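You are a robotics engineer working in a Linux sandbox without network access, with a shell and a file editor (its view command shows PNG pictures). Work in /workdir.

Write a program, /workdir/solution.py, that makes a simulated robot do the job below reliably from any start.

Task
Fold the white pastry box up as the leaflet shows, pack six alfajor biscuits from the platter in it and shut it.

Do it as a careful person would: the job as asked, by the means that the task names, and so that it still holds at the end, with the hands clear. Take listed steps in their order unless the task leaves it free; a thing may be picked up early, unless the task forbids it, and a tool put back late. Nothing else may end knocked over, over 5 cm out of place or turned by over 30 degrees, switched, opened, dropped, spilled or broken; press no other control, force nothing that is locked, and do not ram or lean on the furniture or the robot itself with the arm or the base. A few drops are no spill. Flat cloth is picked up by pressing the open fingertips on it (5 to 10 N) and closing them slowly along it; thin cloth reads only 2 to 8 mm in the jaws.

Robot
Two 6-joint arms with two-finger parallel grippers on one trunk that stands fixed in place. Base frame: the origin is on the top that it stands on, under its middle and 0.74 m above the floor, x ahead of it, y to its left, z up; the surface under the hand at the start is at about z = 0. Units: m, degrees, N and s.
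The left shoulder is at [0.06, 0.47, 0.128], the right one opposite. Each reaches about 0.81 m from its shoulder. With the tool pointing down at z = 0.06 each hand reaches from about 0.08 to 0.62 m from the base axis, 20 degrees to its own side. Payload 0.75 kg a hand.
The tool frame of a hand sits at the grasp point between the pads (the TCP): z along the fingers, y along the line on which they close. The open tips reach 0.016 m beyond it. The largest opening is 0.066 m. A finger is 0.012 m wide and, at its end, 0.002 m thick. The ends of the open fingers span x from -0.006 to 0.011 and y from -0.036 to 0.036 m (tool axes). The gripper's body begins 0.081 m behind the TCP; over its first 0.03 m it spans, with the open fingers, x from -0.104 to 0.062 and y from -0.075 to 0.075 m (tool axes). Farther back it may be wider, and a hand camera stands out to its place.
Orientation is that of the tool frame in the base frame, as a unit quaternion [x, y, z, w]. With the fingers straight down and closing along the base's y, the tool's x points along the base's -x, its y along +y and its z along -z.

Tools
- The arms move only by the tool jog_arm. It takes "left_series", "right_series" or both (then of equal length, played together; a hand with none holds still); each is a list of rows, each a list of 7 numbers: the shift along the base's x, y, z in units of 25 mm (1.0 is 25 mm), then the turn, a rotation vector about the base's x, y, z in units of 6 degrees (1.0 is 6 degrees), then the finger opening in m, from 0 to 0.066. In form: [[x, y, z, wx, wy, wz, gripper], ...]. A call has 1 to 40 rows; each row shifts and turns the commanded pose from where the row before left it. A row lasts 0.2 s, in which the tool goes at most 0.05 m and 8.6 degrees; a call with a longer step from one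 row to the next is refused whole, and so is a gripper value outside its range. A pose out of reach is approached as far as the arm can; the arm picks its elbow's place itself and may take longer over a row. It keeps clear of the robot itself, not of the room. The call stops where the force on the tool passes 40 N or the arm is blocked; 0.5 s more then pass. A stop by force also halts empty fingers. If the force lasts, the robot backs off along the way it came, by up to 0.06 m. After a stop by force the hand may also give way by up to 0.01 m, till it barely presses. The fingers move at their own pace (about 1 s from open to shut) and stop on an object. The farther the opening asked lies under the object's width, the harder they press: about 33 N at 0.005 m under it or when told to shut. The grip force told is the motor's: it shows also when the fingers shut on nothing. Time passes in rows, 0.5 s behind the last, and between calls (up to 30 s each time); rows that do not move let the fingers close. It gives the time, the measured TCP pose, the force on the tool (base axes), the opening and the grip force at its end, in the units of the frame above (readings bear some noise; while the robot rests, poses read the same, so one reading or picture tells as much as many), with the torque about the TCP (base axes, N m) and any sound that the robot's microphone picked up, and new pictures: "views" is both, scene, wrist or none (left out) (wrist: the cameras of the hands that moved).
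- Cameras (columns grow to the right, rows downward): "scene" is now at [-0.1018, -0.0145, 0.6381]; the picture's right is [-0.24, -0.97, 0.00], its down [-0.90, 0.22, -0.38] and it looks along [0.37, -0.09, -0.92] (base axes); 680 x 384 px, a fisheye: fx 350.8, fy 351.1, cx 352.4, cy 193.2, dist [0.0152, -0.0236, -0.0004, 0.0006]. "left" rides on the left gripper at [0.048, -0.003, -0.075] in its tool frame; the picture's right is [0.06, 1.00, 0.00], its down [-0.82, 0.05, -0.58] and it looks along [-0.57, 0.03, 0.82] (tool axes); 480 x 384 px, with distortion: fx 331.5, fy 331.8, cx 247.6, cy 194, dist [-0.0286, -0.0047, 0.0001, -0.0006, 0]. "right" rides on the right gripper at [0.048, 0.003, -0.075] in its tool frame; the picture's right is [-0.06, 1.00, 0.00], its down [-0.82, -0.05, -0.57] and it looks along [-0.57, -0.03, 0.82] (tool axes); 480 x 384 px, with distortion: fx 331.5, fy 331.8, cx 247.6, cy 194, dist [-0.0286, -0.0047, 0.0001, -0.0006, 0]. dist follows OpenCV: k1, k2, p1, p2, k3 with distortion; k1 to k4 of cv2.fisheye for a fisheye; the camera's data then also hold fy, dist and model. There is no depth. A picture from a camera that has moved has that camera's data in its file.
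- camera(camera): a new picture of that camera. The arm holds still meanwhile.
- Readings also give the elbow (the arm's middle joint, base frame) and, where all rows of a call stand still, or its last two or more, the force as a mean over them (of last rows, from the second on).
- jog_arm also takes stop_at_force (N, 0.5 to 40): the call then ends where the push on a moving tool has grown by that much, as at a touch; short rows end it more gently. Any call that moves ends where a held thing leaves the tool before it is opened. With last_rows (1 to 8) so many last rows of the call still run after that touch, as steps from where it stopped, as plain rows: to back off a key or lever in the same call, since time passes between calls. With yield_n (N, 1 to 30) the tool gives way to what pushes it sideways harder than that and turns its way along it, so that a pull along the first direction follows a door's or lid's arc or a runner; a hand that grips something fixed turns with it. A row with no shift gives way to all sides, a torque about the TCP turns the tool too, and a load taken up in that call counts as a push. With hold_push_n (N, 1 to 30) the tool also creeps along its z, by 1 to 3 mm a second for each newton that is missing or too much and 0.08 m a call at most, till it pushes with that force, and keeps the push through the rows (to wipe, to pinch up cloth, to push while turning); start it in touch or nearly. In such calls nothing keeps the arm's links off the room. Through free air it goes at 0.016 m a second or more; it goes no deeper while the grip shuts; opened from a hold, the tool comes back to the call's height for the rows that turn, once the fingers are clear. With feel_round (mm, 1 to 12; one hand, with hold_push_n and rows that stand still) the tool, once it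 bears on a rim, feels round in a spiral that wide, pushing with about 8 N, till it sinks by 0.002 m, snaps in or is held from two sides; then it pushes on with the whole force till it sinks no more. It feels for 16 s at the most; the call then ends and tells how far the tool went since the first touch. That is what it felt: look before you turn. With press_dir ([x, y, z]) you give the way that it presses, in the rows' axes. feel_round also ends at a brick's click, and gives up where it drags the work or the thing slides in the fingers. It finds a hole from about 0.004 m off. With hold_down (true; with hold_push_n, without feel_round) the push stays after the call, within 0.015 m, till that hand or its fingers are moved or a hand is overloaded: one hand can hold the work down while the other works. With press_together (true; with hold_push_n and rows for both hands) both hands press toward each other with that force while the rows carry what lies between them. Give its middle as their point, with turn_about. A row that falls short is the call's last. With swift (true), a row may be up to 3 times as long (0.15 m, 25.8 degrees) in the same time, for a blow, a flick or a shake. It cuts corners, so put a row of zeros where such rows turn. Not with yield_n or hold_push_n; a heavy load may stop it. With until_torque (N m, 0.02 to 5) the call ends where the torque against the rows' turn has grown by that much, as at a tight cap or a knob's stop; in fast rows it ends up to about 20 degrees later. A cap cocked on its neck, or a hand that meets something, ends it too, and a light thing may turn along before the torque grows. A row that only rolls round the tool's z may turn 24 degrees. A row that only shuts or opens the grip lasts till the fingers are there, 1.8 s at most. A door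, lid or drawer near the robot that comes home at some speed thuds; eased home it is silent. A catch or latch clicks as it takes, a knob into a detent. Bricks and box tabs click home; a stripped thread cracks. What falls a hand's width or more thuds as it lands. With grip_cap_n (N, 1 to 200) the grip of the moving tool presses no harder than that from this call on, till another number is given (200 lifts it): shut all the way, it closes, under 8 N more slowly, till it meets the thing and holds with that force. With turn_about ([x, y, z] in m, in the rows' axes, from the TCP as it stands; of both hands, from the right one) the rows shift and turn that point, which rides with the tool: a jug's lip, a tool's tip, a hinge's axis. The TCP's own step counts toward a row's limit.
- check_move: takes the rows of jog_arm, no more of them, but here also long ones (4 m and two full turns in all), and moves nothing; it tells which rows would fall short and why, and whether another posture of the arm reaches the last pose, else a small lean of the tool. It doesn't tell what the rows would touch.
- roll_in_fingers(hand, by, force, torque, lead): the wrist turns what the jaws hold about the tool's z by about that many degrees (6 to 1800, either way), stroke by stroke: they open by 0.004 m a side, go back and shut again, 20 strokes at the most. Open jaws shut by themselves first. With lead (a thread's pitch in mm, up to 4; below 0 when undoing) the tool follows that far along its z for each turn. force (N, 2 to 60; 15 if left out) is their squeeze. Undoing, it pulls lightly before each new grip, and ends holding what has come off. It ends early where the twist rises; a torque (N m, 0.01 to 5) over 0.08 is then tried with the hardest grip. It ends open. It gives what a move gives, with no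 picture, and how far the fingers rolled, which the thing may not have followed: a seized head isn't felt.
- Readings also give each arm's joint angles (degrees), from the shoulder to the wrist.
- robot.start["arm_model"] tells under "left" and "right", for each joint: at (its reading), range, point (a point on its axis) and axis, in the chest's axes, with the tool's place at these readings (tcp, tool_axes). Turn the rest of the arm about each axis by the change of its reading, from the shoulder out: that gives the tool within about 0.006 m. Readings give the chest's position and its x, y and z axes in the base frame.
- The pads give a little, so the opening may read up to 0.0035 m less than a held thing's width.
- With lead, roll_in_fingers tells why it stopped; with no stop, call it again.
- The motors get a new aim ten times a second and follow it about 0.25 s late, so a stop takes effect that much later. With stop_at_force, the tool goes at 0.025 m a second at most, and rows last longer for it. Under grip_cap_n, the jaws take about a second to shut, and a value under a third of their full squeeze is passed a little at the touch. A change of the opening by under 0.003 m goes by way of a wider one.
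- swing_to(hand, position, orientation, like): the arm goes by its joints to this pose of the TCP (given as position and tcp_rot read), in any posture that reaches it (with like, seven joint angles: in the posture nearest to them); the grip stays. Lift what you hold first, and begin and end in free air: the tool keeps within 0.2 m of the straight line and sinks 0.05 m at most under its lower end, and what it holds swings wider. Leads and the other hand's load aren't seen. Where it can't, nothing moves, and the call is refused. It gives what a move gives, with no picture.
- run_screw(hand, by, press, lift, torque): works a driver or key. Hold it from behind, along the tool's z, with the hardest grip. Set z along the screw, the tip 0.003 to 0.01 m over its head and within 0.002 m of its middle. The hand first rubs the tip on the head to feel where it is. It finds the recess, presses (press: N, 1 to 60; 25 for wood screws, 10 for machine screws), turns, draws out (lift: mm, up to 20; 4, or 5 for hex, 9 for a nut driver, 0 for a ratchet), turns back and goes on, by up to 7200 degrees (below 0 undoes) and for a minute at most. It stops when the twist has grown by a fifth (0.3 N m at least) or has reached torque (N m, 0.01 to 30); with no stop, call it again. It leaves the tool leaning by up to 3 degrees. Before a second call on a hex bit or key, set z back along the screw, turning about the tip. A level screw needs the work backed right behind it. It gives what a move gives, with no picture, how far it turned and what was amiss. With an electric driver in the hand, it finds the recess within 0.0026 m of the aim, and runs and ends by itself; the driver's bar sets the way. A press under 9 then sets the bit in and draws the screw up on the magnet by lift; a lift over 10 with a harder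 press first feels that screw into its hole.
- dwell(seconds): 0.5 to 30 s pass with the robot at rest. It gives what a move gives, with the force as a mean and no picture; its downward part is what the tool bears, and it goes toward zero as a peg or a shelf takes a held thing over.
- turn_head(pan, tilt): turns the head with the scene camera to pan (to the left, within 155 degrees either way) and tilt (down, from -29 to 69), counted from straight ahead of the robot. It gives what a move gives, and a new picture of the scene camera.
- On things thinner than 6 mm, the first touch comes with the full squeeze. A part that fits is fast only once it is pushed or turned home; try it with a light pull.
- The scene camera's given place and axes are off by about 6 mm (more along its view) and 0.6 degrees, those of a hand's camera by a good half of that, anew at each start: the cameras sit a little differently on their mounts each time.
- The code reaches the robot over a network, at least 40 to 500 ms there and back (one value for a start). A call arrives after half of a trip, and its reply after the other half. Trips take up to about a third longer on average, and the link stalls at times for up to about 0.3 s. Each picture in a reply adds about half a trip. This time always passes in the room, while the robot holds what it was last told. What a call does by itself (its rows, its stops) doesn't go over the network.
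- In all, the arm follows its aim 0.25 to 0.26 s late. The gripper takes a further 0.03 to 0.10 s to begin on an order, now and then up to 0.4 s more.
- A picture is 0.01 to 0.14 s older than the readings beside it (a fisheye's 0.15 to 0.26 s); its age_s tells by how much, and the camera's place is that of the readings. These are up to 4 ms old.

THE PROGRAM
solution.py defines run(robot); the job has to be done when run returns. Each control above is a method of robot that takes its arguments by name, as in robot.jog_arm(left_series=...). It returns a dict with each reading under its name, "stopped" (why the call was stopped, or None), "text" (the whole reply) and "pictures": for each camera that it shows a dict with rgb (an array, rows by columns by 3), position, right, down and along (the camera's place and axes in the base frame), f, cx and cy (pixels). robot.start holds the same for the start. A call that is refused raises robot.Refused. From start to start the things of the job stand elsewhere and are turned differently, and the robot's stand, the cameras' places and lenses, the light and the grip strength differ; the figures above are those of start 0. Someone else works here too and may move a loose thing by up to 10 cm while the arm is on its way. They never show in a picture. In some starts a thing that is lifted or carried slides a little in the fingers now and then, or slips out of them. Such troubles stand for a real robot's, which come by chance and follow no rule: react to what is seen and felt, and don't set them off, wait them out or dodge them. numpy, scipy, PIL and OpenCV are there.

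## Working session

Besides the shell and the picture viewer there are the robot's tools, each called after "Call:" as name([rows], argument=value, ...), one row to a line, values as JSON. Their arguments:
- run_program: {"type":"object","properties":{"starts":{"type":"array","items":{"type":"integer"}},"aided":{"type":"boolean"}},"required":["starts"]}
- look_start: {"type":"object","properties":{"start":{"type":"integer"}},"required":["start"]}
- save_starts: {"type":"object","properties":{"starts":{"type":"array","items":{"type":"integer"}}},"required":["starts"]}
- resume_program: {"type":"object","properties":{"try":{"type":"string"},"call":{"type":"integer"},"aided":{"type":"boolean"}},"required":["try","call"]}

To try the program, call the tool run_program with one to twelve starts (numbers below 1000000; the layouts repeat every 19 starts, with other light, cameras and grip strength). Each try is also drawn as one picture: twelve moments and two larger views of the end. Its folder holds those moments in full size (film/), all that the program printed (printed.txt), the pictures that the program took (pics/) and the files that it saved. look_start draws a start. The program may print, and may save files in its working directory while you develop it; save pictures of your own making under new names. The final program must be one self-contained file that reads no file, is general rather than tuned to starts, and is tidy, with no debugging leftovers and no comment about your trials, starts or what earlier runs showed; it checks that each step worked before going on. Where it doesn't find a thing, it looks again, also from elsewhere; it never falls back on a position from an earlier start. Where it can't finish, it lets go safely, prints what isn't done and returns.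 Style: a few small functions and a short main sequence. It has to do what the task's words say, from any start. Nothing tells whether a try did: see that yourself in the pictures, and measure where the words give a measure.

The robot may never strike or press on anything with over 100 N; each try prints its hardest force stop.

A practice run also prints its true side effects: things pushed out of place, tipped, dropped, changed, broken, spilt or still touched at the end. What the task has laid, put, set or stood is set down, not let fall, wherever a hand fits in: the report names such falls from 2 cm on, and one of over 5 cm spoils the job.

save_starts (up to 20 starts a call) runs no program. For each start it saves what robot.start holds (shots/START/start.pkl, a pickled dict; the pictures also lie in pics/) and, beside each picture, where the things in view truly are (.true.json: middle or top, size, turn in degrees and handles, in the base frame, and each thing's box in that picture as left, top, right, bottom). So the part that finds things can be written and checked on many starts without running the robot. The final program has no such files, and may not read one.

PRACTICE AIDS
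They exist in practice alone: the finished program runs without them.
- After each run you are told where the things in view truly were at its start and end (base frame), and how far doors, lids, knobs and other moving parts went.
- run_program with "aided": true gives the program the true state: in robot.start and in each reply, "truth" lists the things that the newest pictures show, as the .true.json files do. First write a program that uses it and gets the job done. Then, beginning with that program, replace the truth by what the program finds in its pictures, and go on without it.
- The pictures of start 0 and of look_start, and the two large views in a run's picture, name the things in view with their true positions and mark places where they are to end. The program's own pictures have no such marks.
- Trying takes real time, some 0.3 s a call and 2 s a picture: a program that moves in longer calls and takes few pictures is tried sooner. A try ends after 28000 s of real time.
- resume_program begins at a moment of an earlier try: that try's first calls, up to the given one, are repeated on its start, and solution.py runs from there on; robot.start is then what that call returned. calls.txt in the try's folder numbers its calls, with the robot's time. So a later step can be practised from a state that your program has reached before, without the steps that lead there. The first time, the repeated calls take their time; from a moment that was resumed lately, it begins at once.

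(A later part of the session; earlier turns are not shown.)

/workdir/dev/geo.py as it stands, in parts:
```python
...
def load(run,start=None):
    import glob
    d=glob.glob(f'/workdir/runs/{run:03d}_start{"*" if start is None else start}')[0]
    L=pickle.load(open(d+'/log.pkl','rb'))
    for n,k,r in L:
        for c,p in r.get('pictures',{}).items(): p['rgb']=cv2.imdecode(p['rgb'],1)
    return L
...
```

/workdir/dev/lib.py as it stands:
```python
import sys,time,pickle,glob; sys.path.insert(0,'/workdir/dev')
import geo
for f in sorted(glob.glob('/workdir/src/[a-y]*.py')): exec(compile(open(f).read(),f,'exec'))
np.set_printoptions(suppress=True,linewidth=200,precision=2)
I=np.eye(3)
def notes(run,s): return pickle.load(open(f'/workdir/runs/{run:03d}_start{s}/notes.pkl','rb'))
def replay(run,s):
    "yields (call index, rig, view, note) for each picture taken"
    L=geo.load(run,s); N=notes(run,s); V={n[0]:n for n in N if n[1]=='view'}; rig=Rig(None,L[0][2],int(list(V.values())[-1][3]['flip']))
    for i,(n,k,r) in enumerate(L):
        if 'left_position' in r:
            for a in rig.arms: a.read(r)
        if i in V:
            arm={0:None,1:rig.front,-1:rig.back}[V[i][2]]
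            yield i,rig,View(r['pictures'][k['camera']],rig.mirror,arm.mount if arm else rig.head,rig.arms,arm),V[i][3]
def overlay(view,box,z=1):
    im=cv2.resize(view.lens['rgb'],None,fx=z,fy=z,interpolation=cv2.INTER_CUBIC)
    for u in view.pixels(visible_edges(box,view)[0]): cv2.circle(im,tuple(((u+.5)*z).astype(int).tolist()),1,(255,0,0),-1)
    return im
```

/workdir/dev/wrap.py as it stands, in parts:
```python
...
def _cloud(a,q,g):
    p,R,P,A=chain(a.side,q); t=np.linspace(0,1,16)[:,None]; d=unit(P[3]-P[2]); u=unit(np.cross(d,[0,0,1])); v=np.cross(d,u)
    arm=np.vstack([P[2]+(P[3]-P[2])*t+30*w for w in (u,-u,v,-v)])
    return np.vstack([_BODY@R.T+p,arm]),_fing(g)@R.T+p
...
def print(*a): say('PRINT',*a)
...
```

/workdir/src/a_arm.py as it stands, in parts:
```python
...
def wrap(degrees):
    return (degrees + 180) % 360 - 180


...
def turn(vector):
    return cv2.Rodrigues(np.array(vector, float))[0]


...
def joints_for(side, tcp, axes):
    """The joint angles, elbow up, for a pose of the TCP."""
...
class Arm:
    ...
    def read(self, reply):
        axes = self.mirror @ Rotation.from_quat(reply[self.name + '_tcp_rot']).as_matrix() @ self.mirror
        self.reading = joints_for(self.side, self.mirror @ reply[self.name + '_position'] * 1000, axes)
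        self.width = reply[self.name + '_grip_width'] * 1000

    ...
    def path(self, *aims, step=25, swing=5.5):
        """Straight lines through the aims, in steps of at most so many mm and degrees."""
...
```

```bash
cd /workdir; for s in 12 4 5 17 13 14; do echo "=== $s"; grep -E '##|PRINT|Trouble|Error' runs/044_start$s/log.txt | cut -c1-220; done
```

```text
=== 12
## cal (0.1 -0.6 0.2 -0.7 0.1 -1.7)(-0.6 -2.5 -0.9) (-0.7 -0.1 -0.0 1.1 0.4 2.4)(1.5 -0.8 -1.0) (-6 -2 -3)
## cal (0.1 -0.5 -0.1 -0.9 0.4 -1.8)(-0.6 -1.9 -1.0) (-0.9 0.0 0.2 1.2 0.3 2.1)(1.6 -0.4 -1.2) (-8 -3 -2)
## fold_side far 0
##  end  FS=85 FFE=-34 FBE=-34
## fold_side near 0
##  end  FS=84 FFE=-34 FBE=-34
## fold_side near 1
##  end  FS=84 FFE=-34 FBE=-34 NS=83 NFE=-28 NBE=-28
## fold_ear far back 0
PRINT fold_ear: left hand out of reach, approached as far as the arm can
##  end  FS=84 FFE=-34 FBE=-34 NS=82 NFE=-28 NBE=-28
## fold_ear far back 1
PRINT fold_ear: left hand out of reach, approached as far as the arm can
##  end  FS=84 FFE=-34 FBE=-34 NS=82 NFE=-28 NBE=-28
    raise Trouble(name)
<run_path>.Trouble: far back ear
=== 4
## cal (0.9 0.0 -0.0 -1.0 2.7 0.5)(-2.1 -3.6 0.5) (-0.0 -0.6 0.5 0.2 0.7 -1.1)(2.2 -3.6 -4.5) (-4 -1 -0)
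## cal (0.9 0.1 -0.1 -1.0 2.7 -0.0)(-2.2 -3.6 0.4) (0.1 -0.2 0.3 0.1 0.8 -1.4)(1.7 -3.2 -4.5) (-8 -4 -3)
## fold_side far 0
##  end  FS=84 FFE=-33 FBE=-33
PRINT drag: stopped in row 3 (right hand): the force on the tool passed its limit at 40 N (the readings are from after the stop); the commanded pose is now the measured one
## fold_side near 0
##  end  FS=84 FFE=-33 FBE=-33 NS=82 NFE=-30 NBE=-30
## fold_ear far back 0
PRINT fold_ear: left hand out of reach, approached as far as the arm can
##  end  FS=84 FFE=-33 FBE=-33 NS=82 NFE=-30 NBE=-30
## fold_ear far back 1
PRINT fold_ear: left hand out of reach, approached as far as the arm can
##  end  FS=84 FFE=-33 FBE=-33 NS=82 NFE=-30 NBE=-30
    raise Trouble(name)
<run_path>.Trouble: far back ear
=== 5
## cal (0.7 0.6 -0.1 -2.2 -2.0 -1.8)(-4.4 0.4 3.6) (0.4 -0.4 -0.0 -3.4 -0.6 1.4)(-5.3 1.2 0.6) (4 1 -6)
## cal (0.9 0.3 0.2 -2.8 -2.0 -1.9)(-4.6 0.3 3.5) (1.1 0.1 -0.2 -3.5 -0.6 1.8)(-5.3 1.1 0.8) (0 -2 -5)
## fold_side far 0
##  end  FS=85 FFE=-35 FBE=-35
## fold_side near 0
##  end  FS=85 FFE=-35 FBE=-35 NS=84 NFE=-32 NBE=-32
## fold_ear far back 0
PRINT fold_ear: left hand out of reach, approached as far as the arm can
##  end  FS=84 FFE=-35 FBE=-35 NS=83 NFE=-32 NBE=-32
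## fold_ear far back 1
PRINT fold_ear: left hand out of reach, approached as far as the arm can
##  end  FS=84 FFE=-35 FBE=-35 NS=83 NFE=-32 NBE=-32
    raise Trouble(name)
<run_path>.Trouble: far back ear
=== 17
## cal (2.0 -0.5 0.1 -4.7 1.6 0.3)(0.5 -1.4 -1.6) (-1.5 -0.6 -0.2 1.4 0.5 -0.4)(2.0 0.8 -3.1) (-3 -5 -0)
## cal (2.1 -0.4 0.0 -4.8 1.7 0.9)(0.9 -1.1 -1.8) (-0.2 -0.6 -0.1 0.9 0.1 1.5)(2.1 0.1 -2.8) (-5 -5 -2)
## fold_side far 0
##  end  FS=85 FFE=-34 FBE=-34
## fold_side near 0
##  end  FS=85 FFE=-34 FBE=-34 NS=83 NFE=-32 NBE=-32
## fold_ear far back 0
PRINT fold_ear: left hand out of reach, approached as far as the arm can
##  end  FS=85 FFE=-34 FBE=-34 NS=83 NFE=-32 NBE=-32
## fold_ear far back 1
PRINT fold_ear: left hand out of reach, approached as far as the arm can
##  end  FS=85 FFE=-34 FBE=-34 NS=83 NFE=-32 NBE=-32
    raise Trouble(name)
<run_path>.Trouble: far back ear
=== 13
## cal (-1.8 -0.3 0.2 2.1 -1.3 1.6)(-0.5 -5.1 -5.9) (-0.5 -0.6 0.6 -0.5 2.4 -0.0)(4.1 2.5 -2.5) (1 1 -0)
## cal (-1.6 0.0 -0.3 2.2 -0.9 1.8)(-0.3 -5.5 -5.6) (-0.8 0.3 -0.1 -0.6 2.5 -0.3)(4.5 2.7 -2.1) (0 -2 -2)
## fold_side far 0
##  end  FS=84 FFE=-31 FBE=-31
## fold_side near 0
##  end  FS=83 FFE=-31 FBE=-31 NS=81 NFE=-24 NBE=-24
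## fold_ear far back 0
##  end  FS=81 FFE=-31 FBE=86 NS=81 NFE=-23 NBE=-24
## fold_ear near back 0
PRINT fold_ear: stopped in row 3 (left hand): the force on the tool passed its limit at 48 N (the readings are from after the stop); the commanded pose is now the measured one
##  end  FS=84 FFE=-24 FBE=85 NS=82 NFE=-23 NBE=15
## fold_ear near back 1
##  end  FS=84 FFE=-24 FBE=85 NS=78 NFE=-23 NBE=86
## fold_ear far front 0
##  end  FS=72 FFE=86 FBE=85 NS=79 NFE=-23 NBE=86
## fold_ear near front 0
##  end  FS=72 FFE=86 FBE=85 NS=75 NFE=85 NBE=86
## square_sides 0
##  end  FS=85 FFE=86 FBE=85 NS=82 NFE=85 NBE=86
## fold_front 0
PRINT fold_front: stopped in row 8 (right hand): the force on the tool passed its limit at 40 N (the readings are from after the stop); the commanded pose is now the measured one
    raise Trouble('the box is not to be seen')
<run_path>.Trouble: the box is not to be seen
=== 14
## cal (0.1 0.5 -0.4 0.8 1.0 3.1)(-4.7 -0.7 4.7) (-2.2 -0.4 -0.2 5.0 0.7 5.0)(0.1 0.4 -3.8) (6 -2 -11)
## cal (0.0 0.4 -0.3 0.8 1.0 2.8)(-4.3 -0.1 4.5) (-1.7 -0.6 0.1 4.9 0.4 5.4)(0.2 0.2 -3.4) (4 -2 -13)
## fold_side far 0
##  end  FS=84 FFE=-33 FBE=-33
## fold_side near 0
##  end  FS=83 FFE=-33 FBE=-33 NS=82 NFE=-26 NBE=-26
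## fold_ear far back 0
##  end  FS=82 FFE=-33 FBE=87 NS=82 NFE=-26 NBE=-26
## fold_ear near back 0
##  end  FS=82 FFE=-33 FBE=87 NS=80 NFE=-26 NBE=86
## fold_ear far front 0
##  end  FS=73 FFE=84 FBE=87 NS=80 NFE=-26 NBE=86
## fold_ear near front 0
##  end  FS=73 FFE=84 FBE=87 NS=75 NFE=86 NBE=86
## square_sides 0
##  end  FS=85 FFE=84 FBE=87 NS=83 NFE=86 NBE=86
## fold_front 0
##  end click, click FW=90 WT=82 IW=97 FS=90 FFE=90 FBE=87 NS=89 NFE=90 NBE=86
## fold_wing far 0
##  end  FW=90 WT=82 IW=97 FS=90 FFE=90 FBE=86 FWg=91 NS=89 NFE=90 NBE=85
## fold_wing near 0
##  end  FW=90 WT=82 IW=97 FS=90 FFE=90 FBE=86 FWg=91 NS=89 NFE=90 NBE=85 NWg=91
## fold_flap 0
PRINT fold_flap: stopped in row 4 (right hand): the force on the tool passed its limit at 40 N (the readings are from after the stop); the commanded pose is now the measured one
##  end  FW=90 WT=82 IW=97 FS=90 FFE=90 FBE=86 FWg=91 NS=89 NFE=90 NBE=85 NWg=90
## fold_flap 1
PRINT fold_flap: stopped in row 4 (right hand): the force on the tool passed its limit at 40 N (the readings are from after the stop); the commanded pose is now the measured one
##  end  FW=90 WT=82 IW=97 F=12 FS=90 FFE=90 FBE=86 FWg=91 NS=89 NFE=90 NBE=85 NWg=90
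    raise Trouble(name)
<run_path>.Trouble: flap
```

```bash
cd /workdir; sed -n '/## fold_ear far back 0/,/## fold_ear far back 1/p' runs/044_start12/log.txt | cut -c1-200; echo; sed -n '/## fold_ear near back 0/,/## fold_ear near back 1/p;/## fold_front/,$p' runs/044_start13/log.txt | cut -c1-200; echo;  sed -n '/## fold_flap 0/,$p' runs/044_start14/log.txt | cut -c1-200
```

```text
## fold_ear far back 0
127 t347 fold_ear>hold>over F(173 -102 10) e(-0.6 0.3 0.3) f(1 -3 3) g0   | 
128 t349 fold_ear>hold F(172 -102 6) e(0.0 0.0 0.0) f(2 -4 14) g0 left hand out of reach, approached as far as the arm can  | 
PRINT fold_ear: left hand out of reach, approached as far as the arm can
129 t351 lift F(172 -102 72) e(-3.1 9.3 -18.3) f(1 2 -6) g0 K(282 -370 151) e(-0.3 0.2 1.7) f(-4 -1 -5) g40   | NS=82 B(224 -138 180)
130 t355 park F(280 280 150) e(1.2 -2.1 3.1) f(6 -6 1) g40 K(280 -370 150) e(-0.1 0.6 1.1) f(5 2 2) g40   | 
131    box (223 -138 180) moved (-0.4 4.1 -0.2) err (-1.1 0.8 -0.4) share 0.70
##  end  FS=84 FFE=-34 FBE=-34 NS=82 NFE=-28 NBE=-28
## fold_ear far back 1

## fold_ear near back 0
123 t311 fold_ear>hold>over F(272 -102 10) e(-0.8 -0.2 -3.0) f(2 -3 3) g0   | 
124 t312 fold_ear>hold F(272 -102 3) e(-0.1 -2.4 3.0) f(2 -5 17) g0   |  B(228 -146 182)
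125 t318 fold_ear>over K(92 -213 24) e(-0.4 0.2 -0.5) f(1 1 5) g0   | 
126 t320 fold_ear K(173 -238 23) e(-3.4 -4.9 -2.1) f(-17 -25 14) g0   | FS=84 FFE=-29 BW=-7 FW=2 T=2 NS=99 NBE=44 B(232 -143 182)
127 t322 fold_ear K(175 -233 20) e(0.0 0.0 0.0) f(5 7 -2) g0 stopped in row 3 (left hand): the force on the tool passed its limit at 48 N (the readings are from after the stop); the commanded pose is 
PRINT fold_ear: stopped in row 3 (left hand): the force on the tool passed its limit at 48 N (the readings are from after the stop); the commanded pose is now the measured one
128 t323 lift F(285 -98 72) e(0.6 -5.4 11.5) f(-1 0 -6) g0 K(175 -233 72) e(0.6 1.5 3.5) f(1 1 -7) g0   | FBE=85 FW=0 NS=82 NBE=15 B(264 -119 180)
129 t328 park F(280 280 150) e(-1.0 -0.6 2.8) f(5 -6 0) g40 K(280 -370 150) e(-2.3 0.9 3.2) f(-7 -2 -4) g40   | 
130    box (260 -120 179) moved (36.9 24.0 -2.1) err (-4.1 -0.3 -0.8) share 0.58
##  end  FS=84 FFE=-24 FBE=85 NS=82 NFE=-23 NBE=15
131 t334 bring_box>drag F(260 -114 13) e(-0.6 1.9 -2.3) f(2 -2 4) g0 K(259 -280 13) e(-0.7 0.5 -0.5) f(2 0 4) g0   | 
132 t335 bring_box>drag F(260 -114 3) e(-0.1 0.4 1.5) f(4 -9 19) g0 K(259 -280 3) e(-3.0 -1.4 -0.4) f(-6 -8 22) g0   | 
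133 t338 bring_box>drag F(224 -134 3) e(7.8 4.0 1.0) f(8 4 14) g0 K(224 -300 3) e(2.7 -0.5 0.3) f(-11 1 8) g0   | NS=81 B(239 -137 180)
134 t340 bring_box>lift F(224 -134 72) e(3.5 -1.4 1.4) f(-1 0 -5) g0 K(224 -300 72) e(-0.0 -2.0 0.0) f(0 2 -8) g0   | 
135 t344 bring_box>park F(280 280 150) e(-0.7 1.1 -0.0) f(6 -6 0) g40 K(280 -370 150) e(0.6 1.6 -0.2) f(-5 -2 -4) g40   | 
136    box (234 -136 179) moved (9.8 3.6 -1.0) err (-4.2 0.1 -0.9) share 0.62
137 t350 bring_box>drag F(234 -130 13) e(-3.9 2.3 -3.9) f(-2 4 1) g0 K(231 -296 13) e(1.0 0.3 0.1) f(2 0 5) g0   | 
138 t351 bring_box>drag F(234 -130 3) e(-3.2 -0.1 1.3) f(2 -6 14) g0 K(231 -296 3) e(-1.1 -0.3 -0.0) f(1 0 15) g0   | 
139 t353 bring_box>drag F(224 -134 3) e(3.8 2.3 1.1) f(6 2 15) g0 K(224 -300 3) e(1.9 -0.7 0.3) f(-8 -2 5) g0   |  B(236 -138 179)
140 t355 bring_box>lift F(224 -134 72) e(1.6 -2.6 0.4) f(-1 0 -5) g0 K(224 -300 72) e(-0.8 0.4 -0.8) f(1 3 -7) g0   | 
141 t360 bring_box>park F(280 280 150) e(0.5 0.8 3.7) f(7 -5 1) g40 K(280 -370 150) e(0.1 -0.7 0.9) f(-7 -3 -4) g40   | 
142    box (231 -138 178) moved (7.5 2.1 -1.7) err (-4.6 0.4 -0.6) share 0.52
## fold_ear near back 1
## fold_front 0
183 t472 fold_front>hold>over K(269 -147 10) e(0.1 1.1 1.6) f(1 2 5) g0   | 
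184 t474 fold_front>hold K(269 -147 3) e(-1.2 0.5 0.8) f(4 0 27) g0   | 
185 t478 ld_front>curl_front>over F(244 6 14) e(-1.2 -0.4 0.0) f(1 -2 3) g66   | 
186 t480 fold_front>curl_front F(244 -1 7) e(0.3 0.5 1.3) f(-8 30 14) g66   | 
187 t482 fold_front>curl_front F(244 -39 63) e(0.2 1.2 -5.5) f(-4 15 3) g66   | WT=20 IW=56
188 t485 fold_front>curl_front F(245 8 20) e(1.0 1.7 -1.3) f(0 -2 4) g66   | FW=1 WT=5 IW=25
189 t488 fold_front>curl_front F(243 -75 84) e(1.9 0.4 1.4) f(-4 13 -1) g36   | FW=61 WT=14 IW=42
190 t489 fold_front>curl_front F(244 4 93) e(0.7 1.3 -1.6) f(4 -7 -2) g36   | FW=27 WT=7 IW=26
191 t491 fold_front>roll_front F(215 39 34) e(0.7 0.5 -0.1) f(0 -1 5) g0   | 
192 t494 fold_front>roll_front F(213 -68 88) e(0.7 0.1 -2.0) f(-4 12 -2) g0   | FS=84 FW=70 NFE=86 WT=12 IW=36
193 t495 fold_front>roll_front F(214 -45 77) e(-0.0 -2.4 3.2) f(4 -10 2) g52   | FW=69 NFE=85 IW=38
194 t498 fold_front>roll_front F(213 -87 46) e(0.3 1.9 -5.1) f(2 -2 7) g56   | FFE=88 FW=83 NFE=89 WT=19 IW=88
195 t499 fold_front>roll_front F(213 -93 38) e(-1.4 3.0 -14.0) f(-2 9 2) g49   | FS=85 FFE=89 FW=87 NS=85 WT=17 IW=110
196 t500 fold_front>roll_front F(213 -91 30) e(-2.4 2.6 -18.7) f(-2 7 0) g45   | FS=87 FW=86 NS=87 WT=13 IW=115 B(230 -136 178)
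197 t502 fold_front>roll_front F(213 -88 23) e(-2.3 2.7 -17.1) f(-1 3 2) g38   | FS=88 FW=88 NS=88 IW=126
198 t503 fold_front>roll_front F(213 -85 18) e(-2.1 0.9 -13.4) f(-1 5 2) g33   | FFE=90 FW=89 NFE=90 WT=11 IW=133
199 t504 fold_front>roll_front F(213 -80 14) e(-2.2 -1.4 -11.2) f(-2 5 0) g28   | FS=89 FW=90 NS=89 WT=13 IW=136
200 t505 fold_front>roll_front F(213 -75 12) e(-1.4 -3.4 -9.1) f(-1 6 -7) g28   | WT=15 IW=135 B(230 -133 177)
201 t507 fold_front>roll_front F(213 -75 12) e(-1.5 -3.2 -9.0) f(-2 8 -6) g27   | 
202 t509 fold_front>roll_front F(213 -75 12) e(-0.9 -1.3 -7.4) f(2 -12 -5) g32   | FW=89 WT=13 IW=130 B(229 -130 174)
203 t511 d_front>press_front>over F(209 -69 25) e(0.0 0.0 0.0) f(-6 17 -7) g28 stopped in row 8 (right hand): the force on the tool passed its limit at 40 N (the readings are from after the stop); the
PRINT fold_front: stopped in row 8 (right hand): the force on the tool passed its limit at 40 N (the readings are from after the stop); the commanded pose is now the measured one
204 t512 lift F(209 -69 72) e(0.5 -7.2 11.1) f(0 0 -6) g24 K(265 -136 72) e(3.0 -0.8 4.4) f(0 -1 -5) g0   | T=7 WT=20 IW=136
205 t517 park F(280 280 150) e(1.5 3.2 6.1) f(4 -4 0) g48 K(280 -370 150) e(-0.3 1.1 1.9) f(1 2 -6) g40   | FS=85 FFE=87 FW=52 T=22 NS=82 NBE=85 NFE=86 WT=8 IW=104
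   seen | FBE=84 BW=2
207 t520 find_box>park F(280 280 150) e(1.6 1.5 3.8) f(5 -5 3) g48 K(280 -370 150) e(3.3 0.4 4.1) f(8 3 3) g40   | IW=105
209 t522 find_box>park F(280 280 150) e(0.3 1.2 2.5) f(4 -3 3) g48 K(280 -370 150) e(1.1 0.3 1.5) f(9 2 3) g40   | FS=84 FW=53 NFE=87 WT=7
211 t524 find_box>park F(280 280 150) e(-0.1 0.4 1.4) f(3 -2 4) g48 K(280 -370 150) e(-0.5 -0.0 -0.3) f(8 3 3) g40   | 

    self.find_box()
    ~~~~~~~~~~~~~^^
  File "solution.py", line 1261, in _find
    old=G.box.pose.copy(); v=_find0(G,*a,**k); st=_truth(G,_W.log[-1][2])[0]; d=G.box.pose-st.get('pose',G.box.pose); d[2]=wrap(d[2])
                             ~~~~~~^^^^^^^^^^
  File "solution.py", line 666, in find_box
    raise Trouble('the box is not to be seen')
<run_path>.Trouble: the box is not to be seen


## fold_flap 0
213 t510 fold_flap>hold>over F(254 -186 10) e(-1.1 0.6 -1.6) f(1 -5 3) g0   | 
214 t511 fold_flap>hold F(254 -186 3) e(-1.1 -1.1 1.5) f(2 -4 24) g0   |  B(238 -38 186)
215 t515 fold_flap>peel>over K(267 -304 11) e(-1.2 0.2 0.2) f(1 0 5) g30   | 
216 t517 fold_flap>peel K(266 -297 4) e(-2.0 -5.6 1.0) f(-16 -20 25) g31   | 
217 t518 fold_flap>peel K(264 -299 6) e(0.0 0.0 0.0) f(0 3 4) g34 F(253 -187 5) e(0.0 0.0 0.0) f(-4 11 -0) g0 stopped in row 4 (right hand): the force on the tool passed its limit at 40 N (the reading
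PRINT fold_flap: stopped in row 4 (right hand): the force on the tool passed its limit at 40 N (the readings are from after the stop); the commanded pose is now the measured one
218 t520 lift F(253 -187 72) e(2.1 -4.0 13.1) f(0 1 -6) g0 K(264 -299 72) e(3.0 -1.4 0.9) f(0 0 -6) g30   | F=1
219 t524 park F(280 280 150) e(-1.6 -0.2 5.0) f(6 -7 1) g40 K(280 -370 150) e(0.9 0.1 2.4) f(2 2 -4) g40   | 
220    box (237 -34 186) moved (0.1 -1.8 0.2) err (-1.1 3.5 0.1) share 0.64
##  end  FW=90 WT=82 IW=97 FS=90 FFE=90 FBE=86 FWg=91 NS=89 NFE=90 NBE=85 NWg=90
## fold_flap 1
221 t530 fold_flap>hold>over F(255 -188 10) e(-1.2 0.3 -0.8) f(0 -4 5) g0   | 
222 t532 fold_flap>hold F(255 -188 3) e(-2.6 0.5 1.4) f(2 -10 26) g0   | 
223 t536 fold_flap>peel>over K(268 -306 11) e(-1.0 0.5 -0.5) f(1 2 5) g30   | 
224 t537 fold_flap>peel K(267 -299 4) e(0.1 -5.7 1.1) f(-13 -16 18) g32   | 
225 t538 fold_flap>peel K(267 -299 4) e(-0.3 0.4 1.2) f(-6 -22 13) g32 F(255 -188 3) e(-2.3 0.4 1.6) f(1 6 17) g0   | 
226 t540 fold_flap>peel K(266 -291 29) e(-0.1 -2.5 -2.2) f(3 -15 -4) g32   | F=31
227 t541 fold_flap>peel K(268 -309 29) e(-0.9 -0.6 0.4) f(7 5 -3) g30 F(255 -188 3) e(-2.6 0.4 1.4) f(-1 -2 28) g0   | F=10
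228 t544 fold_flap>bend>over K(270 -323 7) e(0.3 -1.9 0.4) f(1 0 4) g0   | 
229 t546 fold_flap>bend K(270 -315 2) e(0.0 0.0 0.0) f(0 3 -1) g0 stopped in row 4 (right hand): the force on the tool passed its limit at 40 N (the readings are from after the stop); the commanded po
PRINT fold_flap: stopped in row 4 (right hand): the force on the tool passed its limit at 40 N (the readings are from after the stop); the commanded pose is now the measured one
230 t547 lift F(252 -187 72) e(2.5 -5.0 12.8) f(0 1 -6) g0 K(270 -315 72) e(2.1 -2.5 0.1) f(1 0 -6) g0   | 
231 t552 park F(280 280 150) e(-1.7 0.2 5.2) f(6 -7 2) g40 K(280 -370 150) e(2.0 -0.1 2.1) f(2 0 -5) g40   | 
232    box (237 -33 187) moved (0.2 0.9 0.1) err (-0.4 4.0 0.2) share 0.59
##  end  FW=90 WT=82 IW=97 F=12 FS=90 FFE=90 FBE=86 FWg=91 NS=89 NFE=90 NBE=85 NWg=90
Traceback (most recent call last):
  File "solution.py", line 1276, in run
    try: _run(w)
         ~~~~^^^
  File "solution.py", line 1165, in run
    step(rig,LID_PLACE,fold_flap,name='flap',low=30)
    ~~~~^^^^^^^^^^^^^^^^^^^^^^^^^^^^^^^^^^^^^^^^^^^^
  File "solution.py", line 1150, in step
    raise Trouble(name)
<run_path>.Trouble: flap
```

```bash
cd /workdir; for s in 4 5 17; do echo == $s; grep -E 'drag|box \(|##' runs/044_start$s/log.txt | grep -v 'park\|lift' | cut -c1-190 | head -32; done
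```

```text
== 4
3    box (173 -120 79) moved (-26.6 -119.8 78.6) err (8.8 -0.0 -0.6) share 0.90
18    box (162 -120 79) moved (0.0 -0.0 -0.1) err (-2.9 0.1 -0.3) share 0.97
## cal (0.9 0.0 -0.0 -1.0 2.7 0.5)(-2.1 -3.6 0.5) (-0.0 -0.6 0.5 0.2 0.7 -1.1)(2.2 -3.6 -4.5) (-4 -1 -0)
19 t56 bring_box>drag F(270 -24 13) e(-2.6 -0.4 -3.7) f(0 -2 4) g0 K(139 -234 13) e(-2.2 -0.7 0.4) f(0 1 5) g0   | 
20 t58 bring_box>drag F(270 -24 3) e(-1.8 0.6 0.9) f(2 -6 16) g0 K(139 -234 3) e(-0.9 -0.3 1.4) f(0 -4 24) g0   | 
21 t61 bring_box>drag F(195 5 3) e(-0.5 3.0 1.2) f(7 -8 6) g0 K(251 -237 3) e(1.0 0.9 1.6) f(-13 -7 16) g0   |  B(196 -133 114)
24    box (193 -132 114) moved (7.1 7.9 -9.6) err (-3.3 0.4 -0.0) share 0.94
25 t72 bring_box>drag F(303 -22 13) e(0.9 0.8 -1.7) f(2 -1 3) g0 K(241 -239 13) e(-0.9 -0.9 -0.7) f(1 2 5) g0   | 
26 t74 bring_box>drag F(303 -22 3) e(-1.9 -0.5 0.6) f(7 -9 18) g0 K(241 -239 3) e(0.1 0.0 1.3) f(3 -2 26) g0   | 
27 t78 bring_box>drag F(186 15 3) e(-0.3 3.2 1.2) f(8 -8 7) g0 K(295 -181 3) e(0.8 -0.1 2.4) f(-7 -11 15) g0   | FBE=1 B(194 -131 151)
30    box (191 -129 151) moved (5.1 10.6 -8.1) err (-3.3 1.4 -0.1) share 0.93
31 t90 bring_box>drag F(309 -29 13) e(-1.2 -0.4 -4.5) f(1 -1 3) g0 K(249 -264 13) e(0.5 -0.4 0.2) f(2 0 4) g0   | 
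32 t91 bring_box>drag F(309 -29 3) e(-3.0 -0.9 0.7) f(2 -4 14) g0 K(249 -264 3) e(-1.5 0.1 1.4) f(0 1 18) g0   | FBE=-0
33 t94 bring_box>drag F(230 9 3) e(-0.7 4.5 1.1) f(8 -6 7) g0 K(307 -221 3) e(0.8 1.5 1.9) f(-11 -12 18) g0   |  B(193 -134 179)
36    box (189 -133 180) moved (2.7 7.3 -4.7) err (-4.4 1.7 -0.1) share 0.93
75    box (188 -133 180) moved (0.2 0.0 -0.1) err (-5.1 1.4 0.3) share 0.93
## cal (0.9 0.1 -0.1 -1.0 2.7 -0.0)(-2.2 -3.6 0.4) (0.1 -0.2 0.3 0.1 0.8 -1.4)(1.7 -3.2 -4.5) (-8 -4 -3)
## fold_side far 0
90    box (187 -134 180) moved (-0.6 -1.2 -0.3) err (-5.6 1.0 0.4) share 0.77
##  end  FS=84 FFE=-33 FBE=-33
91 t235 bring_box>drag F(187 -128 13) e(2.0 0.9 -0.8) f(1 -3 3) g0 K(186 -294 13) e(-1.2 0.4 -3.1) f(1 0 6) g0   | 
92 t237 bring_box>drag F(187 -128 3) e(-1.9 -0.3 1.2) f(2 -9 18) g0 K(186 -294 3) e(-1.3 0.9 0.4) f(3 5 13) g0   | 
93 t238 bring_box>drag F(190 -131 4) e(0.0 0.0 0.0) f(4 -14 3) g0 K(189 -292 5) e(0.0 0.0 0.0) f(3 0 3) g0 stopped in row 3 (right hand): the force on the tool passed its limit at 40 N (the 
PRINT drag: stopped in row 3 (right hand): the force on the tool passed its limit at 40 N (the readings are from after the stop); the commanded pose is now the measured one
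96    box (191 -136 180) moved (3.8 -1.5 0.1) err (-5.0 1.6 0.3) share 0.88
97 t250 bring_box>drag F(191 -130 13) e(-4.3 1.1 -0.7) f(0 -3 3) g0 K(191 -296 13) e(-1.7 0.5 2.3) f(1 0 5) g0   | 
98 t252 bring_box>drag F(191 -130 3) e(-2.8 -0.2 1.2) f(1 -6 19) g0 K(191 -296 3) e(-1.3 0.1 -0.0) f(0 0 18) g0   | 
99 t254 bring_box>drag F(224 -134 3) e(-6.9 -1.6 1.1) f(1 2 17) g0 K(224 -300 3) e(-0.9 0.8 -0.1) f(-11 -3 16) g0   |  B(223 -142 180)
102    box (218 -140 181) moved (-5.8 -0.3 0.7) err (-5.7 1.2 0.3) share 0.92
## fold_side near 0
117    box (223 -140 181) moved (4.4 0.2 0.0) err (-5.3 1.4 0.1) share 0.76
##  end  FS=84 FFE=-33 FBE=-33 NS=82 NFE=-30 NBE=-30
== 5
3    box (218 -140 97) moved (17.5 -139.8 97.2) err (5.8 -2.6 0.5) share 0.74
18    box (219 -141 96) moved (0.1 0.1 0.1) err (7.7 -3.6 -0.3) share 0.92
## cal (0.7 0.6 -0.1 -2.2 -2.0 -1.8)(-4.4 0.4 3.6) (0.4 -0.4 -0.0 -3.4 -0.6 1.4)(-5.3 1.2 0.6) (4 1 -6)
19 t57 bring_box>drag F(294 -17 13) e(-0.7 0.2 -1.2) f(1 -2 3) g0 K(232 -257 13) e(-1.6 -1.1 0.7) f(2 1 5) g0   | 
20 t58 bring_box>drag F(294 -17 3) e(-2.7 -0.1 -1.5) f(-1 1 11) g0 K(232 -257 3) e(-0.8 0.6 2.5) f(-4 -5 23) g0   | 
21 t62 bring_box>drag F(151 -11 3) e(2.3 -0.6 1.2) f(3 14 15) g0 K(277 -225 3) e(2.6 0.6 3.3) f(-11 -8 16) g0   |  B(187 -141 136)
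24    box (195 -144 136) moved (8.8 7.8 -5.7) err (8.1 -2.9 -0.5) share 0.95
25 t73 bring_box>drag F(257 -2 13) e(-2.2 0.3 -0.8) f(0 -2 3) g0 K(214 -289 13) e(-1.6 -0.2 -0.2) f(0 1 5) g0   | 
26 t75 bring_box>drag F(257 -2 3) e(-2.1 -0.4 -0.9) f(3 -6 18) g0 K(214 -289 3) e(0.4 0.3 2.0) f(-2 -7 30) g0   | 
27 t79 bring_box>drag F(130 2 3) e(-1.0 1.4 1.5) f(5 -7 7) g0 K(302 -231 3) e(1.7 0.4 3.2) f(-10 -12 18) g0   |  B(181 -137 177)
30    box (187 -139 177) moved (1.5 3.2 -3.6) err (7.0 -2.2 -0.3) share 0.95
69    box (184 -137 177) moved (0.0 0.0 0.0) err (3.9 -0.4 -0.1) share 0.95
## cal (0.9 0.3 0.2 -2.8 -2.0 -1.9)(-4.6 0.3 3.5) (1.1 0.1 -0.2 -3.5 -0.6 1.8)(-5.3 1.1 0.8) (0 -2 -5)
## fold_side far 0
84    box (187 -140 177) moved (2.3 -2.6 -0.3) err (3.5 -0.5 -0.1) share 0.82
##  end  FS=85 FFE=-35 FBE=-35
85 t220 bring_box>drag F(187 -134 13) e(0.5 1.3 -1.6) f(1 -2 3) g0 K(178 -300 13) e(-0.9 -1.0 -0.9) f(3 -1 6) g0   | 
86 t222 bring_box>drag F(187 -134 3) e(-2.7 0.9 2.8) f(-3 13 15) g0 K(178 -300 3) e(-0.9 0.6 0.5) f(-1 -4 16) g0   | 
87 t225 bring_box>drag F(224 -134 3) e(-5.1 -2.1 2.6) f(-1 3 1) g0 K(225 -300 3) e(2.1 1.6 0.7) f(-9 0 8) g0   |  B(220 -140 180)
90    box (224 -141 180) moved (-0.4 -0.7 -0.9) err (3.5 -0.6 0.0) share 0.92
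## fold_side near 0
105    box (227 -141 180) moved (3.3 0.1 0.3) err (3.9 -0.5 -0.2) share 0.78
##  end  FS=85 FFE=-35 FBE=-35 NS=84 NFE=-32 NBE=-32
## fold_ear far back 0
110    box (227 -138 180) moved (-0.4 2.4 -0.1) err (3.3 -0.8 -0.0) share 0.82
##  end  FS=84 FFE=-35 FBE=-35 NS=83 NFE=-32 NBE=-32
## fold_ear far back 1
115    box (226 -134 179) moved (-0.2 4.5 -0.4) err (3.3 -0.6 0.1) share 0.81
##  end  FS=84 FFE=-35 FBE=-35 NS=83 NFE=-32 NBE=-32
== 17
3    box (288 -100 66) moved (88.4 -100.3 66.1) err (4.4 2.5 0.5) share 0.98
18    box (286 -106 66) moved (-0.0 -0.1 -0.0) err (1.9 -3.1 0.8) share 0.98
## cal (2.0 -0.5 0.1 -4.7 1.6 0.3)(0.5 -1.4 -1.6) (-1.5 -0.6 -0.2 1.4 0.5 -0.4)(2.0 0.8 -3.1) (-3 -5 -0)
19 t57 bring_box>drag F(333 1 13) e(-1.5 -0.1 -3.1) f(1 -2 4) g0 K(321 -247 13) e(-0.1 1.0 -1.1) f(2 0 4) g0   | 
20 t58 bring_box>drag F(333 1 3) e(-4.0 -0.5 1.9) f(1 -2 19) g0 K(321 -247 3) e(-0.7 2.0 3.7) f(-2 -3 28) g0   | 
21 t64 bring_box>drag F(143 -31 3) e(-2.5 -2.2 2.0) f(2 12 11) g0 K(310 -215 3) e(4.9 1.0 4.0) f(-9 -12 20) g0   |  B(193 -125 106)
24    box (195 -128 107) moved (9.5 11.6 -4.7) err (2.6 -3.3 0.9) share 0.95
25 t76 bring_box>drag F(318 -34 13) e(-1.0 0.0 -4.0) f(3 -3 4) g0 K(229 -240 13) e(-1.1 0.0 -0.3) f(2 1 5) g0   | 
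26 t78 bring_box>drag F(318 -34 3) e(-3.2 -1.2 2.1) f(1 -4 16) g0 K(229 -240 3) e(-0.4 0.1 2.6) f(-1 -7 30) g0   | 
27 t82 bring_box>drag F(206 14 3) e(1.8 3.2 2.1) f(8 -8 7) g0 K(289 -195 3) e(2.9 -0.6 3.7) f(-10 -12 20) g0   | FBE=1 B(189 -126 144)
30    box (191 -129 145) moved (5.4 11.4 -6.4) err (2.5 -1.9 0.7) share 0.92
31 t93 bring_box>drag F(319 -41 13) e(0.2 0.1 -2.8) f(2 -2 5) g0 K(235 -268 13) e(-0.8 -2.1 1.0) f(1 0 5) g0   | 
32 t95 bring_box>drag F(319 -41 3) e(-2.4 -0.7 2.0) f(4 -6 18) g0 K(235 -268 3) e(-0.4 0.1 2.6) f(-1 -8 33) g0   | FBE=-0
33 t98 bring_box>drag F(228 9 3) e(-1.0 1.7 2.1) f(9 -5 9) g0 K(309 -219 3) e(1.6 0.1 4.0) f(-10 -13 21) g0   |  B(186 -130 180)
36    box (187 -133 181) moved (1.4 7.5 -4.6) err (1.2 -2.0 0.8) share 0.92
75    box (187 -130 180) moved (0.1 0.1 -0.0) err (0.6 0.3 0.3) share 0.94
## cal (2.1 -0.4 0.0 -4.8 1.7 0.9)(0.9 -1.1 -1.8) (-0.2 -0.6 -0.1 0.9 0.1 1.5)(2.1 0.1 -2.8) (-5 -5 -2)
## fold_side far 0
90    box (187 -133 179) moved (-0.2 -2.8 -0.8) err (0.5 0.3 0.2) share 0.80
##  end  FS=85 FFE=-34 FBE=-34
91 t243 bring_box>drag F(187 -127 13) e(-2.5 0.8 -1.1) f(0 -4 5) g0 K(184 -293 13) e(-0.5 1.2 0.3) f(1 -1 5) g0   | 
92 t245 bring_box>drag F(187 -127 3) e(-1.8 0.4 1.6) f(-2 11 15) g0 K(184 -293 3) e(-1.0 1.2 1.2) f(1 2 13) g0   | 
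93 t248 bring_box>drag F(224 -134 3) e(-3.2 -0.8 1.4) f(3 1 16) g0 K(224 -300 3) e(-1.8 3.0 1.7) f(-21 -5 21) g0   |  B(221 -141 180)
96    box (222 -140 181) moved (-1.6 -0.4 0.5) err (0.6 0.1 0.4) share 0.90
## fold_side near 0
111    box (226 -141 181) moved (3.4 -0.1 0.5) err (0.8 0.8 0.2) share 0.77
##  end  FS=85 FFE=-34 FBE=-34 NS=83 NFE=-32 NBE=-32
## fold_ear far back 0
115    box (226 -141 181) moved (-0.1 -0.2 0.1) err (0.8 0.6 0.2) share 0.77
##  end  FS=85 FFE=-34 FBE=-34 NS=83 NFE=-32 NBE=-32
## fold_ear far back 1
119    box (226 -141 181) moved (-0.0 -0.0 0.0) err (0.7 0.6 0.3) share 0.77
```

```bash
cd /workdir; python3 - <<'E'
import sys; sys.path.insert(0,'dev')
from lib import *
L=geo.load(44,12)
for i in (127,128):
    n,k,r=L[i]; print({a:b for a,b in r.items() if a not in('truth','pictures')}); print(np.array(k['left_series'])[-6:])
E
grep -n "reach" runs/044_start12/calls.txt | head -3 | cut -c1-400; for s in 12 13 14; do echo == $s; grep -E ' box \(' runs/044_start$s/log.txt | sed 's/moved.*err/err/' | cut -c1-80 | tr '\n' ';' | sed 's/  */ /g; s/share//g; s/box//g' ; echo; done
```

```text
{'stopped': None, 'time': 347.1, 'left_position': [0.1659, -0.094, 0.0188], 'left_tcp_rot': [0.959, -0.053, 0.121, 0.249], 'left_wrist_force': [1.2, -2.8, 3.0], 'left_wrist_torque': [0.2, 0.03, 0.06], 'left_grip_width': 0.0, 'left_grip_force': 21.2, 'left_joint angles': [82.1, 33.5, 0.0, 88.2, -17.0, 28.1, -91.3], 'left_elbow': [0.09, 0.2569, 0.3452], 'right_position': [0.2834, -0.3653, 0.1674], 'right_tcp_rot': [0.725, -0.688, 0.011, -0.002], 'right_wrist_force': [-3.3, -1.1, -2.0], 'right_wrist_torque': [0.07, -0.28, -0.01], 'right_grip_width': 0.04, 'right_grip_force': 0.0, 'right_joint angles': [26.1, -20.5, 0.0, 122.5, -1.2, 77.3, -66.8], 'right_elbow':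 [0.016, -0.4919, 0.4301], "left joints allow a turn about the tool's z of": [80.0, -260.0], "right joints allow a turn about the tool's z of": [240.0, -100.0], 'chest position': [-0.0, -0.0, 0.128], 'chest axes': [[1.0, 0.0, 0.0], [0.0, 1.0, 0.0], [0.0, 0.0, 1.0]], 'head pan, tilt': [0.1, 64.0]}
[[-0.33 -1.04 -0.25 -0.21 -0.38 -1.08  0.  ]
 [-0.3  -1.04 -0.25 -0.22 -0.42 -1.09  0.  ]
 [-0.01  0.17 -0.79  0.13  0.    0.01  0.  ]
 [-0.01  0.01 -0.58  0.    0.   -0.01  0.  ]
 [-0.01  0.01 -0.58  0.    0.   -0.01  0.  ]
 [-0.01  0.01 -0.58  0.    0.01 -0.01  0.  ]]
{'stopped': None, 'time': 348.9, 'left_position': [0.1656, -0.0944, 0.014], 'left_tcp_rot': [0.958, -0.048, 0.121, 0.257], 'left_wrist_force': [1.5, -4.5, 14.3], 'left_wrist_torque': [0.03, -0.08, 0.05], 'left_grip_width': 0.0, 'left_grip_force': 20.9, 'left_joint angles': [82.1, 33.7, 0.0, 89.1, -18.3, 26.1, -89.5], 'left_elbow': [0.0898, 0.2559, 0.3441], 'left hand out of reach, approached as far as the arm can': "row 4 (row 4: the arm would meet the robot's body; short by 0.014 m and 2.0 degrees)", 'right_position': [0.2835, -0.3652, 0.1676], 'right_tcp_rot': [0.725, -0.688, 0.011, -0.002], 'right_wrist_force': [-1.9, -1.2, -1.8], 'right_wrist_torque': [0.06, -0.23, 0.04], 'right_grip_width': 0.04, 'right_grip_force': 0.0, 'right_joint angles': [26.1, -20.5, 0.0, 122.5, -1.2, 77.3, -66.8], 'right_elbow': [0.016, -0.4919, 0.4301], "left joints allow a turn about the tool's z of": [0.0, -260.0], "right joints allow a turn about the tool's z of": [240.0, -100.0], 'chest position': [-0.0, -0.0, 0.128], 'chest axes': [[1.0, 0.0, 0.0001], [0.0, 1.0, -0.0001], [-0.0001, 0.0001, 1.0]], 'head pan, tilt': [0.1, 64.0]}
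[[ 0.01 -0.   -0.15 -0.1  -0.01  0.05  0.  ]
 [-0.    0.   -0.14  0.    0.   -0.    0.  ]
 [-0.03  0.28 -0.55  0.35  0.07  0.07  0.  ]
 [-0.02  0.24 -0.51  0.29  0.04  0.03  0.  ]]
== 12
3  (265 -73 174) err (14.9 3.7 -0.6)  0.78;18  (252 -75 174) err (1.8 1.8 -0.5)  0.93;24  (196 -130 180) err (0.7 2.0 -0.2)  0.93;30  (189 -139 180) err (0.8 2.3 -0.5)  0.92;69  (187 -140 180) err (-0.8 1.2 -0.4)  0.92;84  (185 -141 179) err (-1.4 1.4 -0.3)  0.84;90  (217 -141 180) err (-1.1 0.9 -0.3)  0.92;105  (217 -141 180) err (-1.1 1.0 -0.4)  0.61;111  (221 -141 180) err (-1.1 1.1 -0.4)  0.91;126  (224 -142 181) err (-1.7 0.9 -0.2)  0.67;131  (223 -138 180) err (-1.1 0.8 -0.4)  0.70;136  (223 -134 180) err (-1.0 1.3 -0.5)  0.75;
== 13
3  (149 118 245) err (-9.7 -1.8 0.0)  0.96;5  (149 -118 -65) err (-9.7 1.5 0.1)  0.98;20  (150 -122 -66) err (-8.5 -2.9 -0.5)  0.97;26  (107 -154 257) err (-8.8 -1.1 -0.7)  0.97;32  (164 -157 221) err (-7.9 -0.9 -0.9)  0.97;38  (183 -146 182) err (-7.4 -1.0 -0.6)  0.95;77  (186 -145 182) err (-4.2 0.7 -0.8)  0.96;92  (184 -146 181) err (-4.1 1.1 -0.9)  0.71;98  (220 -142 181) err (-4.1 0.1 -0.9)  0.77;113  (224 -143 182) err (-4.6 0.1 -0.8)  0.63;122  (223 -144 181) err (-4.3 0.1 -0.7)  0.63;130  (260 -120 179) err (-4.1 -0.3 -0.8)  0.58;136  (234 -136 179) err (-4.2 0.1 -0.9)  0.62;142  (231 -138 178) err (-4.6 0.4 -0.6)  0.52;151  (232 -139 178) err (-4.3 0.3 -0.7)  0.56;157  (225 -139 179) err (-3.9 0.4 -0.7)  0.61;166  (225 -139 179) err (-3.7 0.7 -0.8)  0.56;175  (226 -137 179) err (-3.9 0.0 -0.9)  0.56;182  (227 -138 179) err (-4.0 0.2 -1.0)  0.67;
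== 14
3  (176 -170 174) err (0.0 4.6 -0.0)  0.58;18  (177 -171 174) err (1.0 4.0 0.1)  0.96;24  (188 -141 180) err (0.6 4.0 -0.0)  0.95;63  (187 -142 180) err (-0.5 3.7 0.1)  0.95;78  (187 -143 179) err (-0.4 3.5 -0.1)  0.82;84  (219 -141 181) err (-0.1 3.8 0.0)  0.91;99  (225 -141 182) err (-0.7 3.6 0.2)  0.69;108  (225 -142 182) err (-0.3 3.7 0.1)  0.74;117  (225 -141 182) err (-0.3 4.1 0.1)  0.73;126  (225 -141 182) err (-0.6 4.0 0.2)  0.61;135  (226 -140 182) err (-0.1 3.9 -0.1)  0.56;142  (228 -140 182) err (-0.3 4.1 0.0)  0.67;170  (228 -140 182) err (-0.5 3.0 0.1)  0.56;176  (189 -26 180) err (-0.3 3.7 0.1)  0.72;191  (189 -26 179) err (-0.6 3.5 0.0)  0.68;206  (190 -26 180) err (-1.9 3.6 0.5)  0.53;212  (237 -32 186) err (-0.9 3.8 0.1)  0.64;220  (237 -34 186) err (-1.1 3.5 0.1)  0.64;232  (237 -33 187) err (-0.4 4.0 0.2)  0.59;
```

View /workdir/runs/044_start13/film.png

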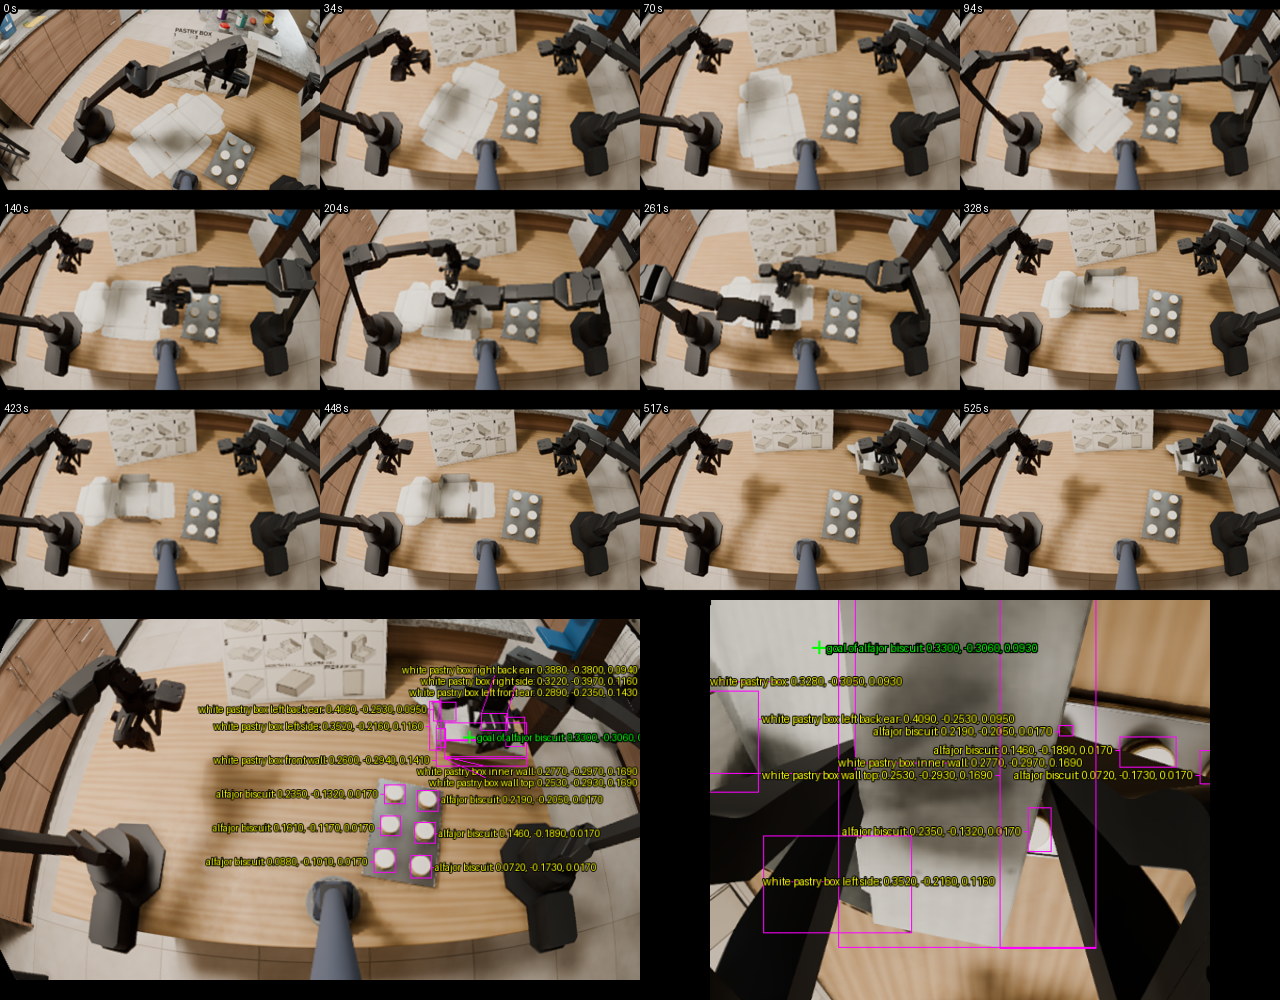

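```bash
cd /workdir; cat dev/x3.py | cut -c1-250; cat > /tmp/a.py <<'E'
import sys; sys.path.insert(0,'/workdir/dev')
from lib import *
src=open('/workdir/dev/wrap.py').read(); exec(src[src.index('def _bx'):src.index('_LIM=')])
class A: side=1
L=geo.load(44,12)
r=L[126][2] 
# integrate the commands
cmd={n:(np.array(L[0][2][n+'_position'])*1000,Rotation.from_quat(L[0][2][n+'_tcp_rot']).as_matrix()) for n in('left','right')}
for i,(n,k,r) in enumerate(L[:129]):
    if n!='jog_arm': continue
    p,R=cmd['left']
    for j,w in enumerate(k['left_series']):
        p=p+25*np.array(w[:3]); R=turn(np.radians(w[3:6])*6)@R
        if i==128:
            q=joints_for(1,p,R); b,f=_cloud(A,q,0); d=np.hypot(b[:,0]+.16*b[:,2],b[:,1])-28; m=d.argmin(); print(j,p,np.degrees(q),d[m],b[m], 'low',b[b[:,2].argmin()])
    cmd['left']=p,R
E
python3 /tmp/a.py
```

```text
def run(robot):
    rig=Rig(robot,robot.start); rig.park(*rig.arms); B=Box([0,0,0]); out=[]
    def probe(arm,tip,axes,way):
        tcp=np.array(tip)-axes@FINGERTIP
        rows=[[*(tcp-arm.sent[0])/25,*np.degrees(rotvec(axes@arm.sent[1].T))/6,0.]]+[[*np.array(way)/25,0,0,0,0.]]*39
        r=robot.check_move(**{arm.name+'_series':rows}); out.append((arm.side,tip,axes,way,r['text']))
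    for y in (90,0,-70,-140):
        for toward,lean,closing,camera in (((1,0),0,(0,1),(1,0)),((1,0),0,(1,0),(0,-1)),((1,0),0,(0,1),(-1,0)),((1,0),20,(0,1),(1,0)),((1,0),20,(1,0),(0,-1)),((0,-1),25,(0,1),(1,0)),((0,-1),25,(0,1),(-1,0)),((0,-1),25,(1,0),(0,-1))):
            probe(rig.front,(230,y,15),B.tool(toward,lean,closing,camera),(-5,0,0))
    for x in (80,150,220):
        for toward,lean,closing,camera in (((0,1),0,(0,1),(1,0)),((0,1),0,(1,0),(0,1)),((0,1),0,(0,1),(-1,0)),((0,1),22,(0,1),(1,0)),((0,1),45,(0,1),(1,0)),((0,1),45,(1,0),(0,1)),((1,0),20,(1,0),(0,1))):
            probe(rig.back,(x,-190,15),B.tool(toward,lean,closing,camera),(0,-6,0))
    pickle.dump(out,open('probe.pkl','wb')); say(out[8][4][:900])
0 [164.63 -94.38  14.55] [-82.43  33.55  -0.44  19.82  25.64  87.91] 25.158527454795227 [38.83 -3.83 88.7 ] low [132.13  12.15  38.3 ]
1 [164.59 -94.35  11.05] [-82.43  33.91  -0.31  20.14  25.18  87.55] 24.57985741345947 [38.81 -3.78 85.22] low [132.1   12.19  34.8 ]
2 [163.93 -87.28  -2.79] [-82.43  34.89   0.13  19.74  25.97  87.58] 22.193680651333423 [38.09 -0.46 75.64] low [130.87  18.06  25.14]
3 [163.33 -81.17 -15.63] [-82.43  35.87   0.56  19.62  26.34  87.59] 19.82561664099285 [36.01 -6.98 70.67] low [130.09  23.17  15.65]
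```

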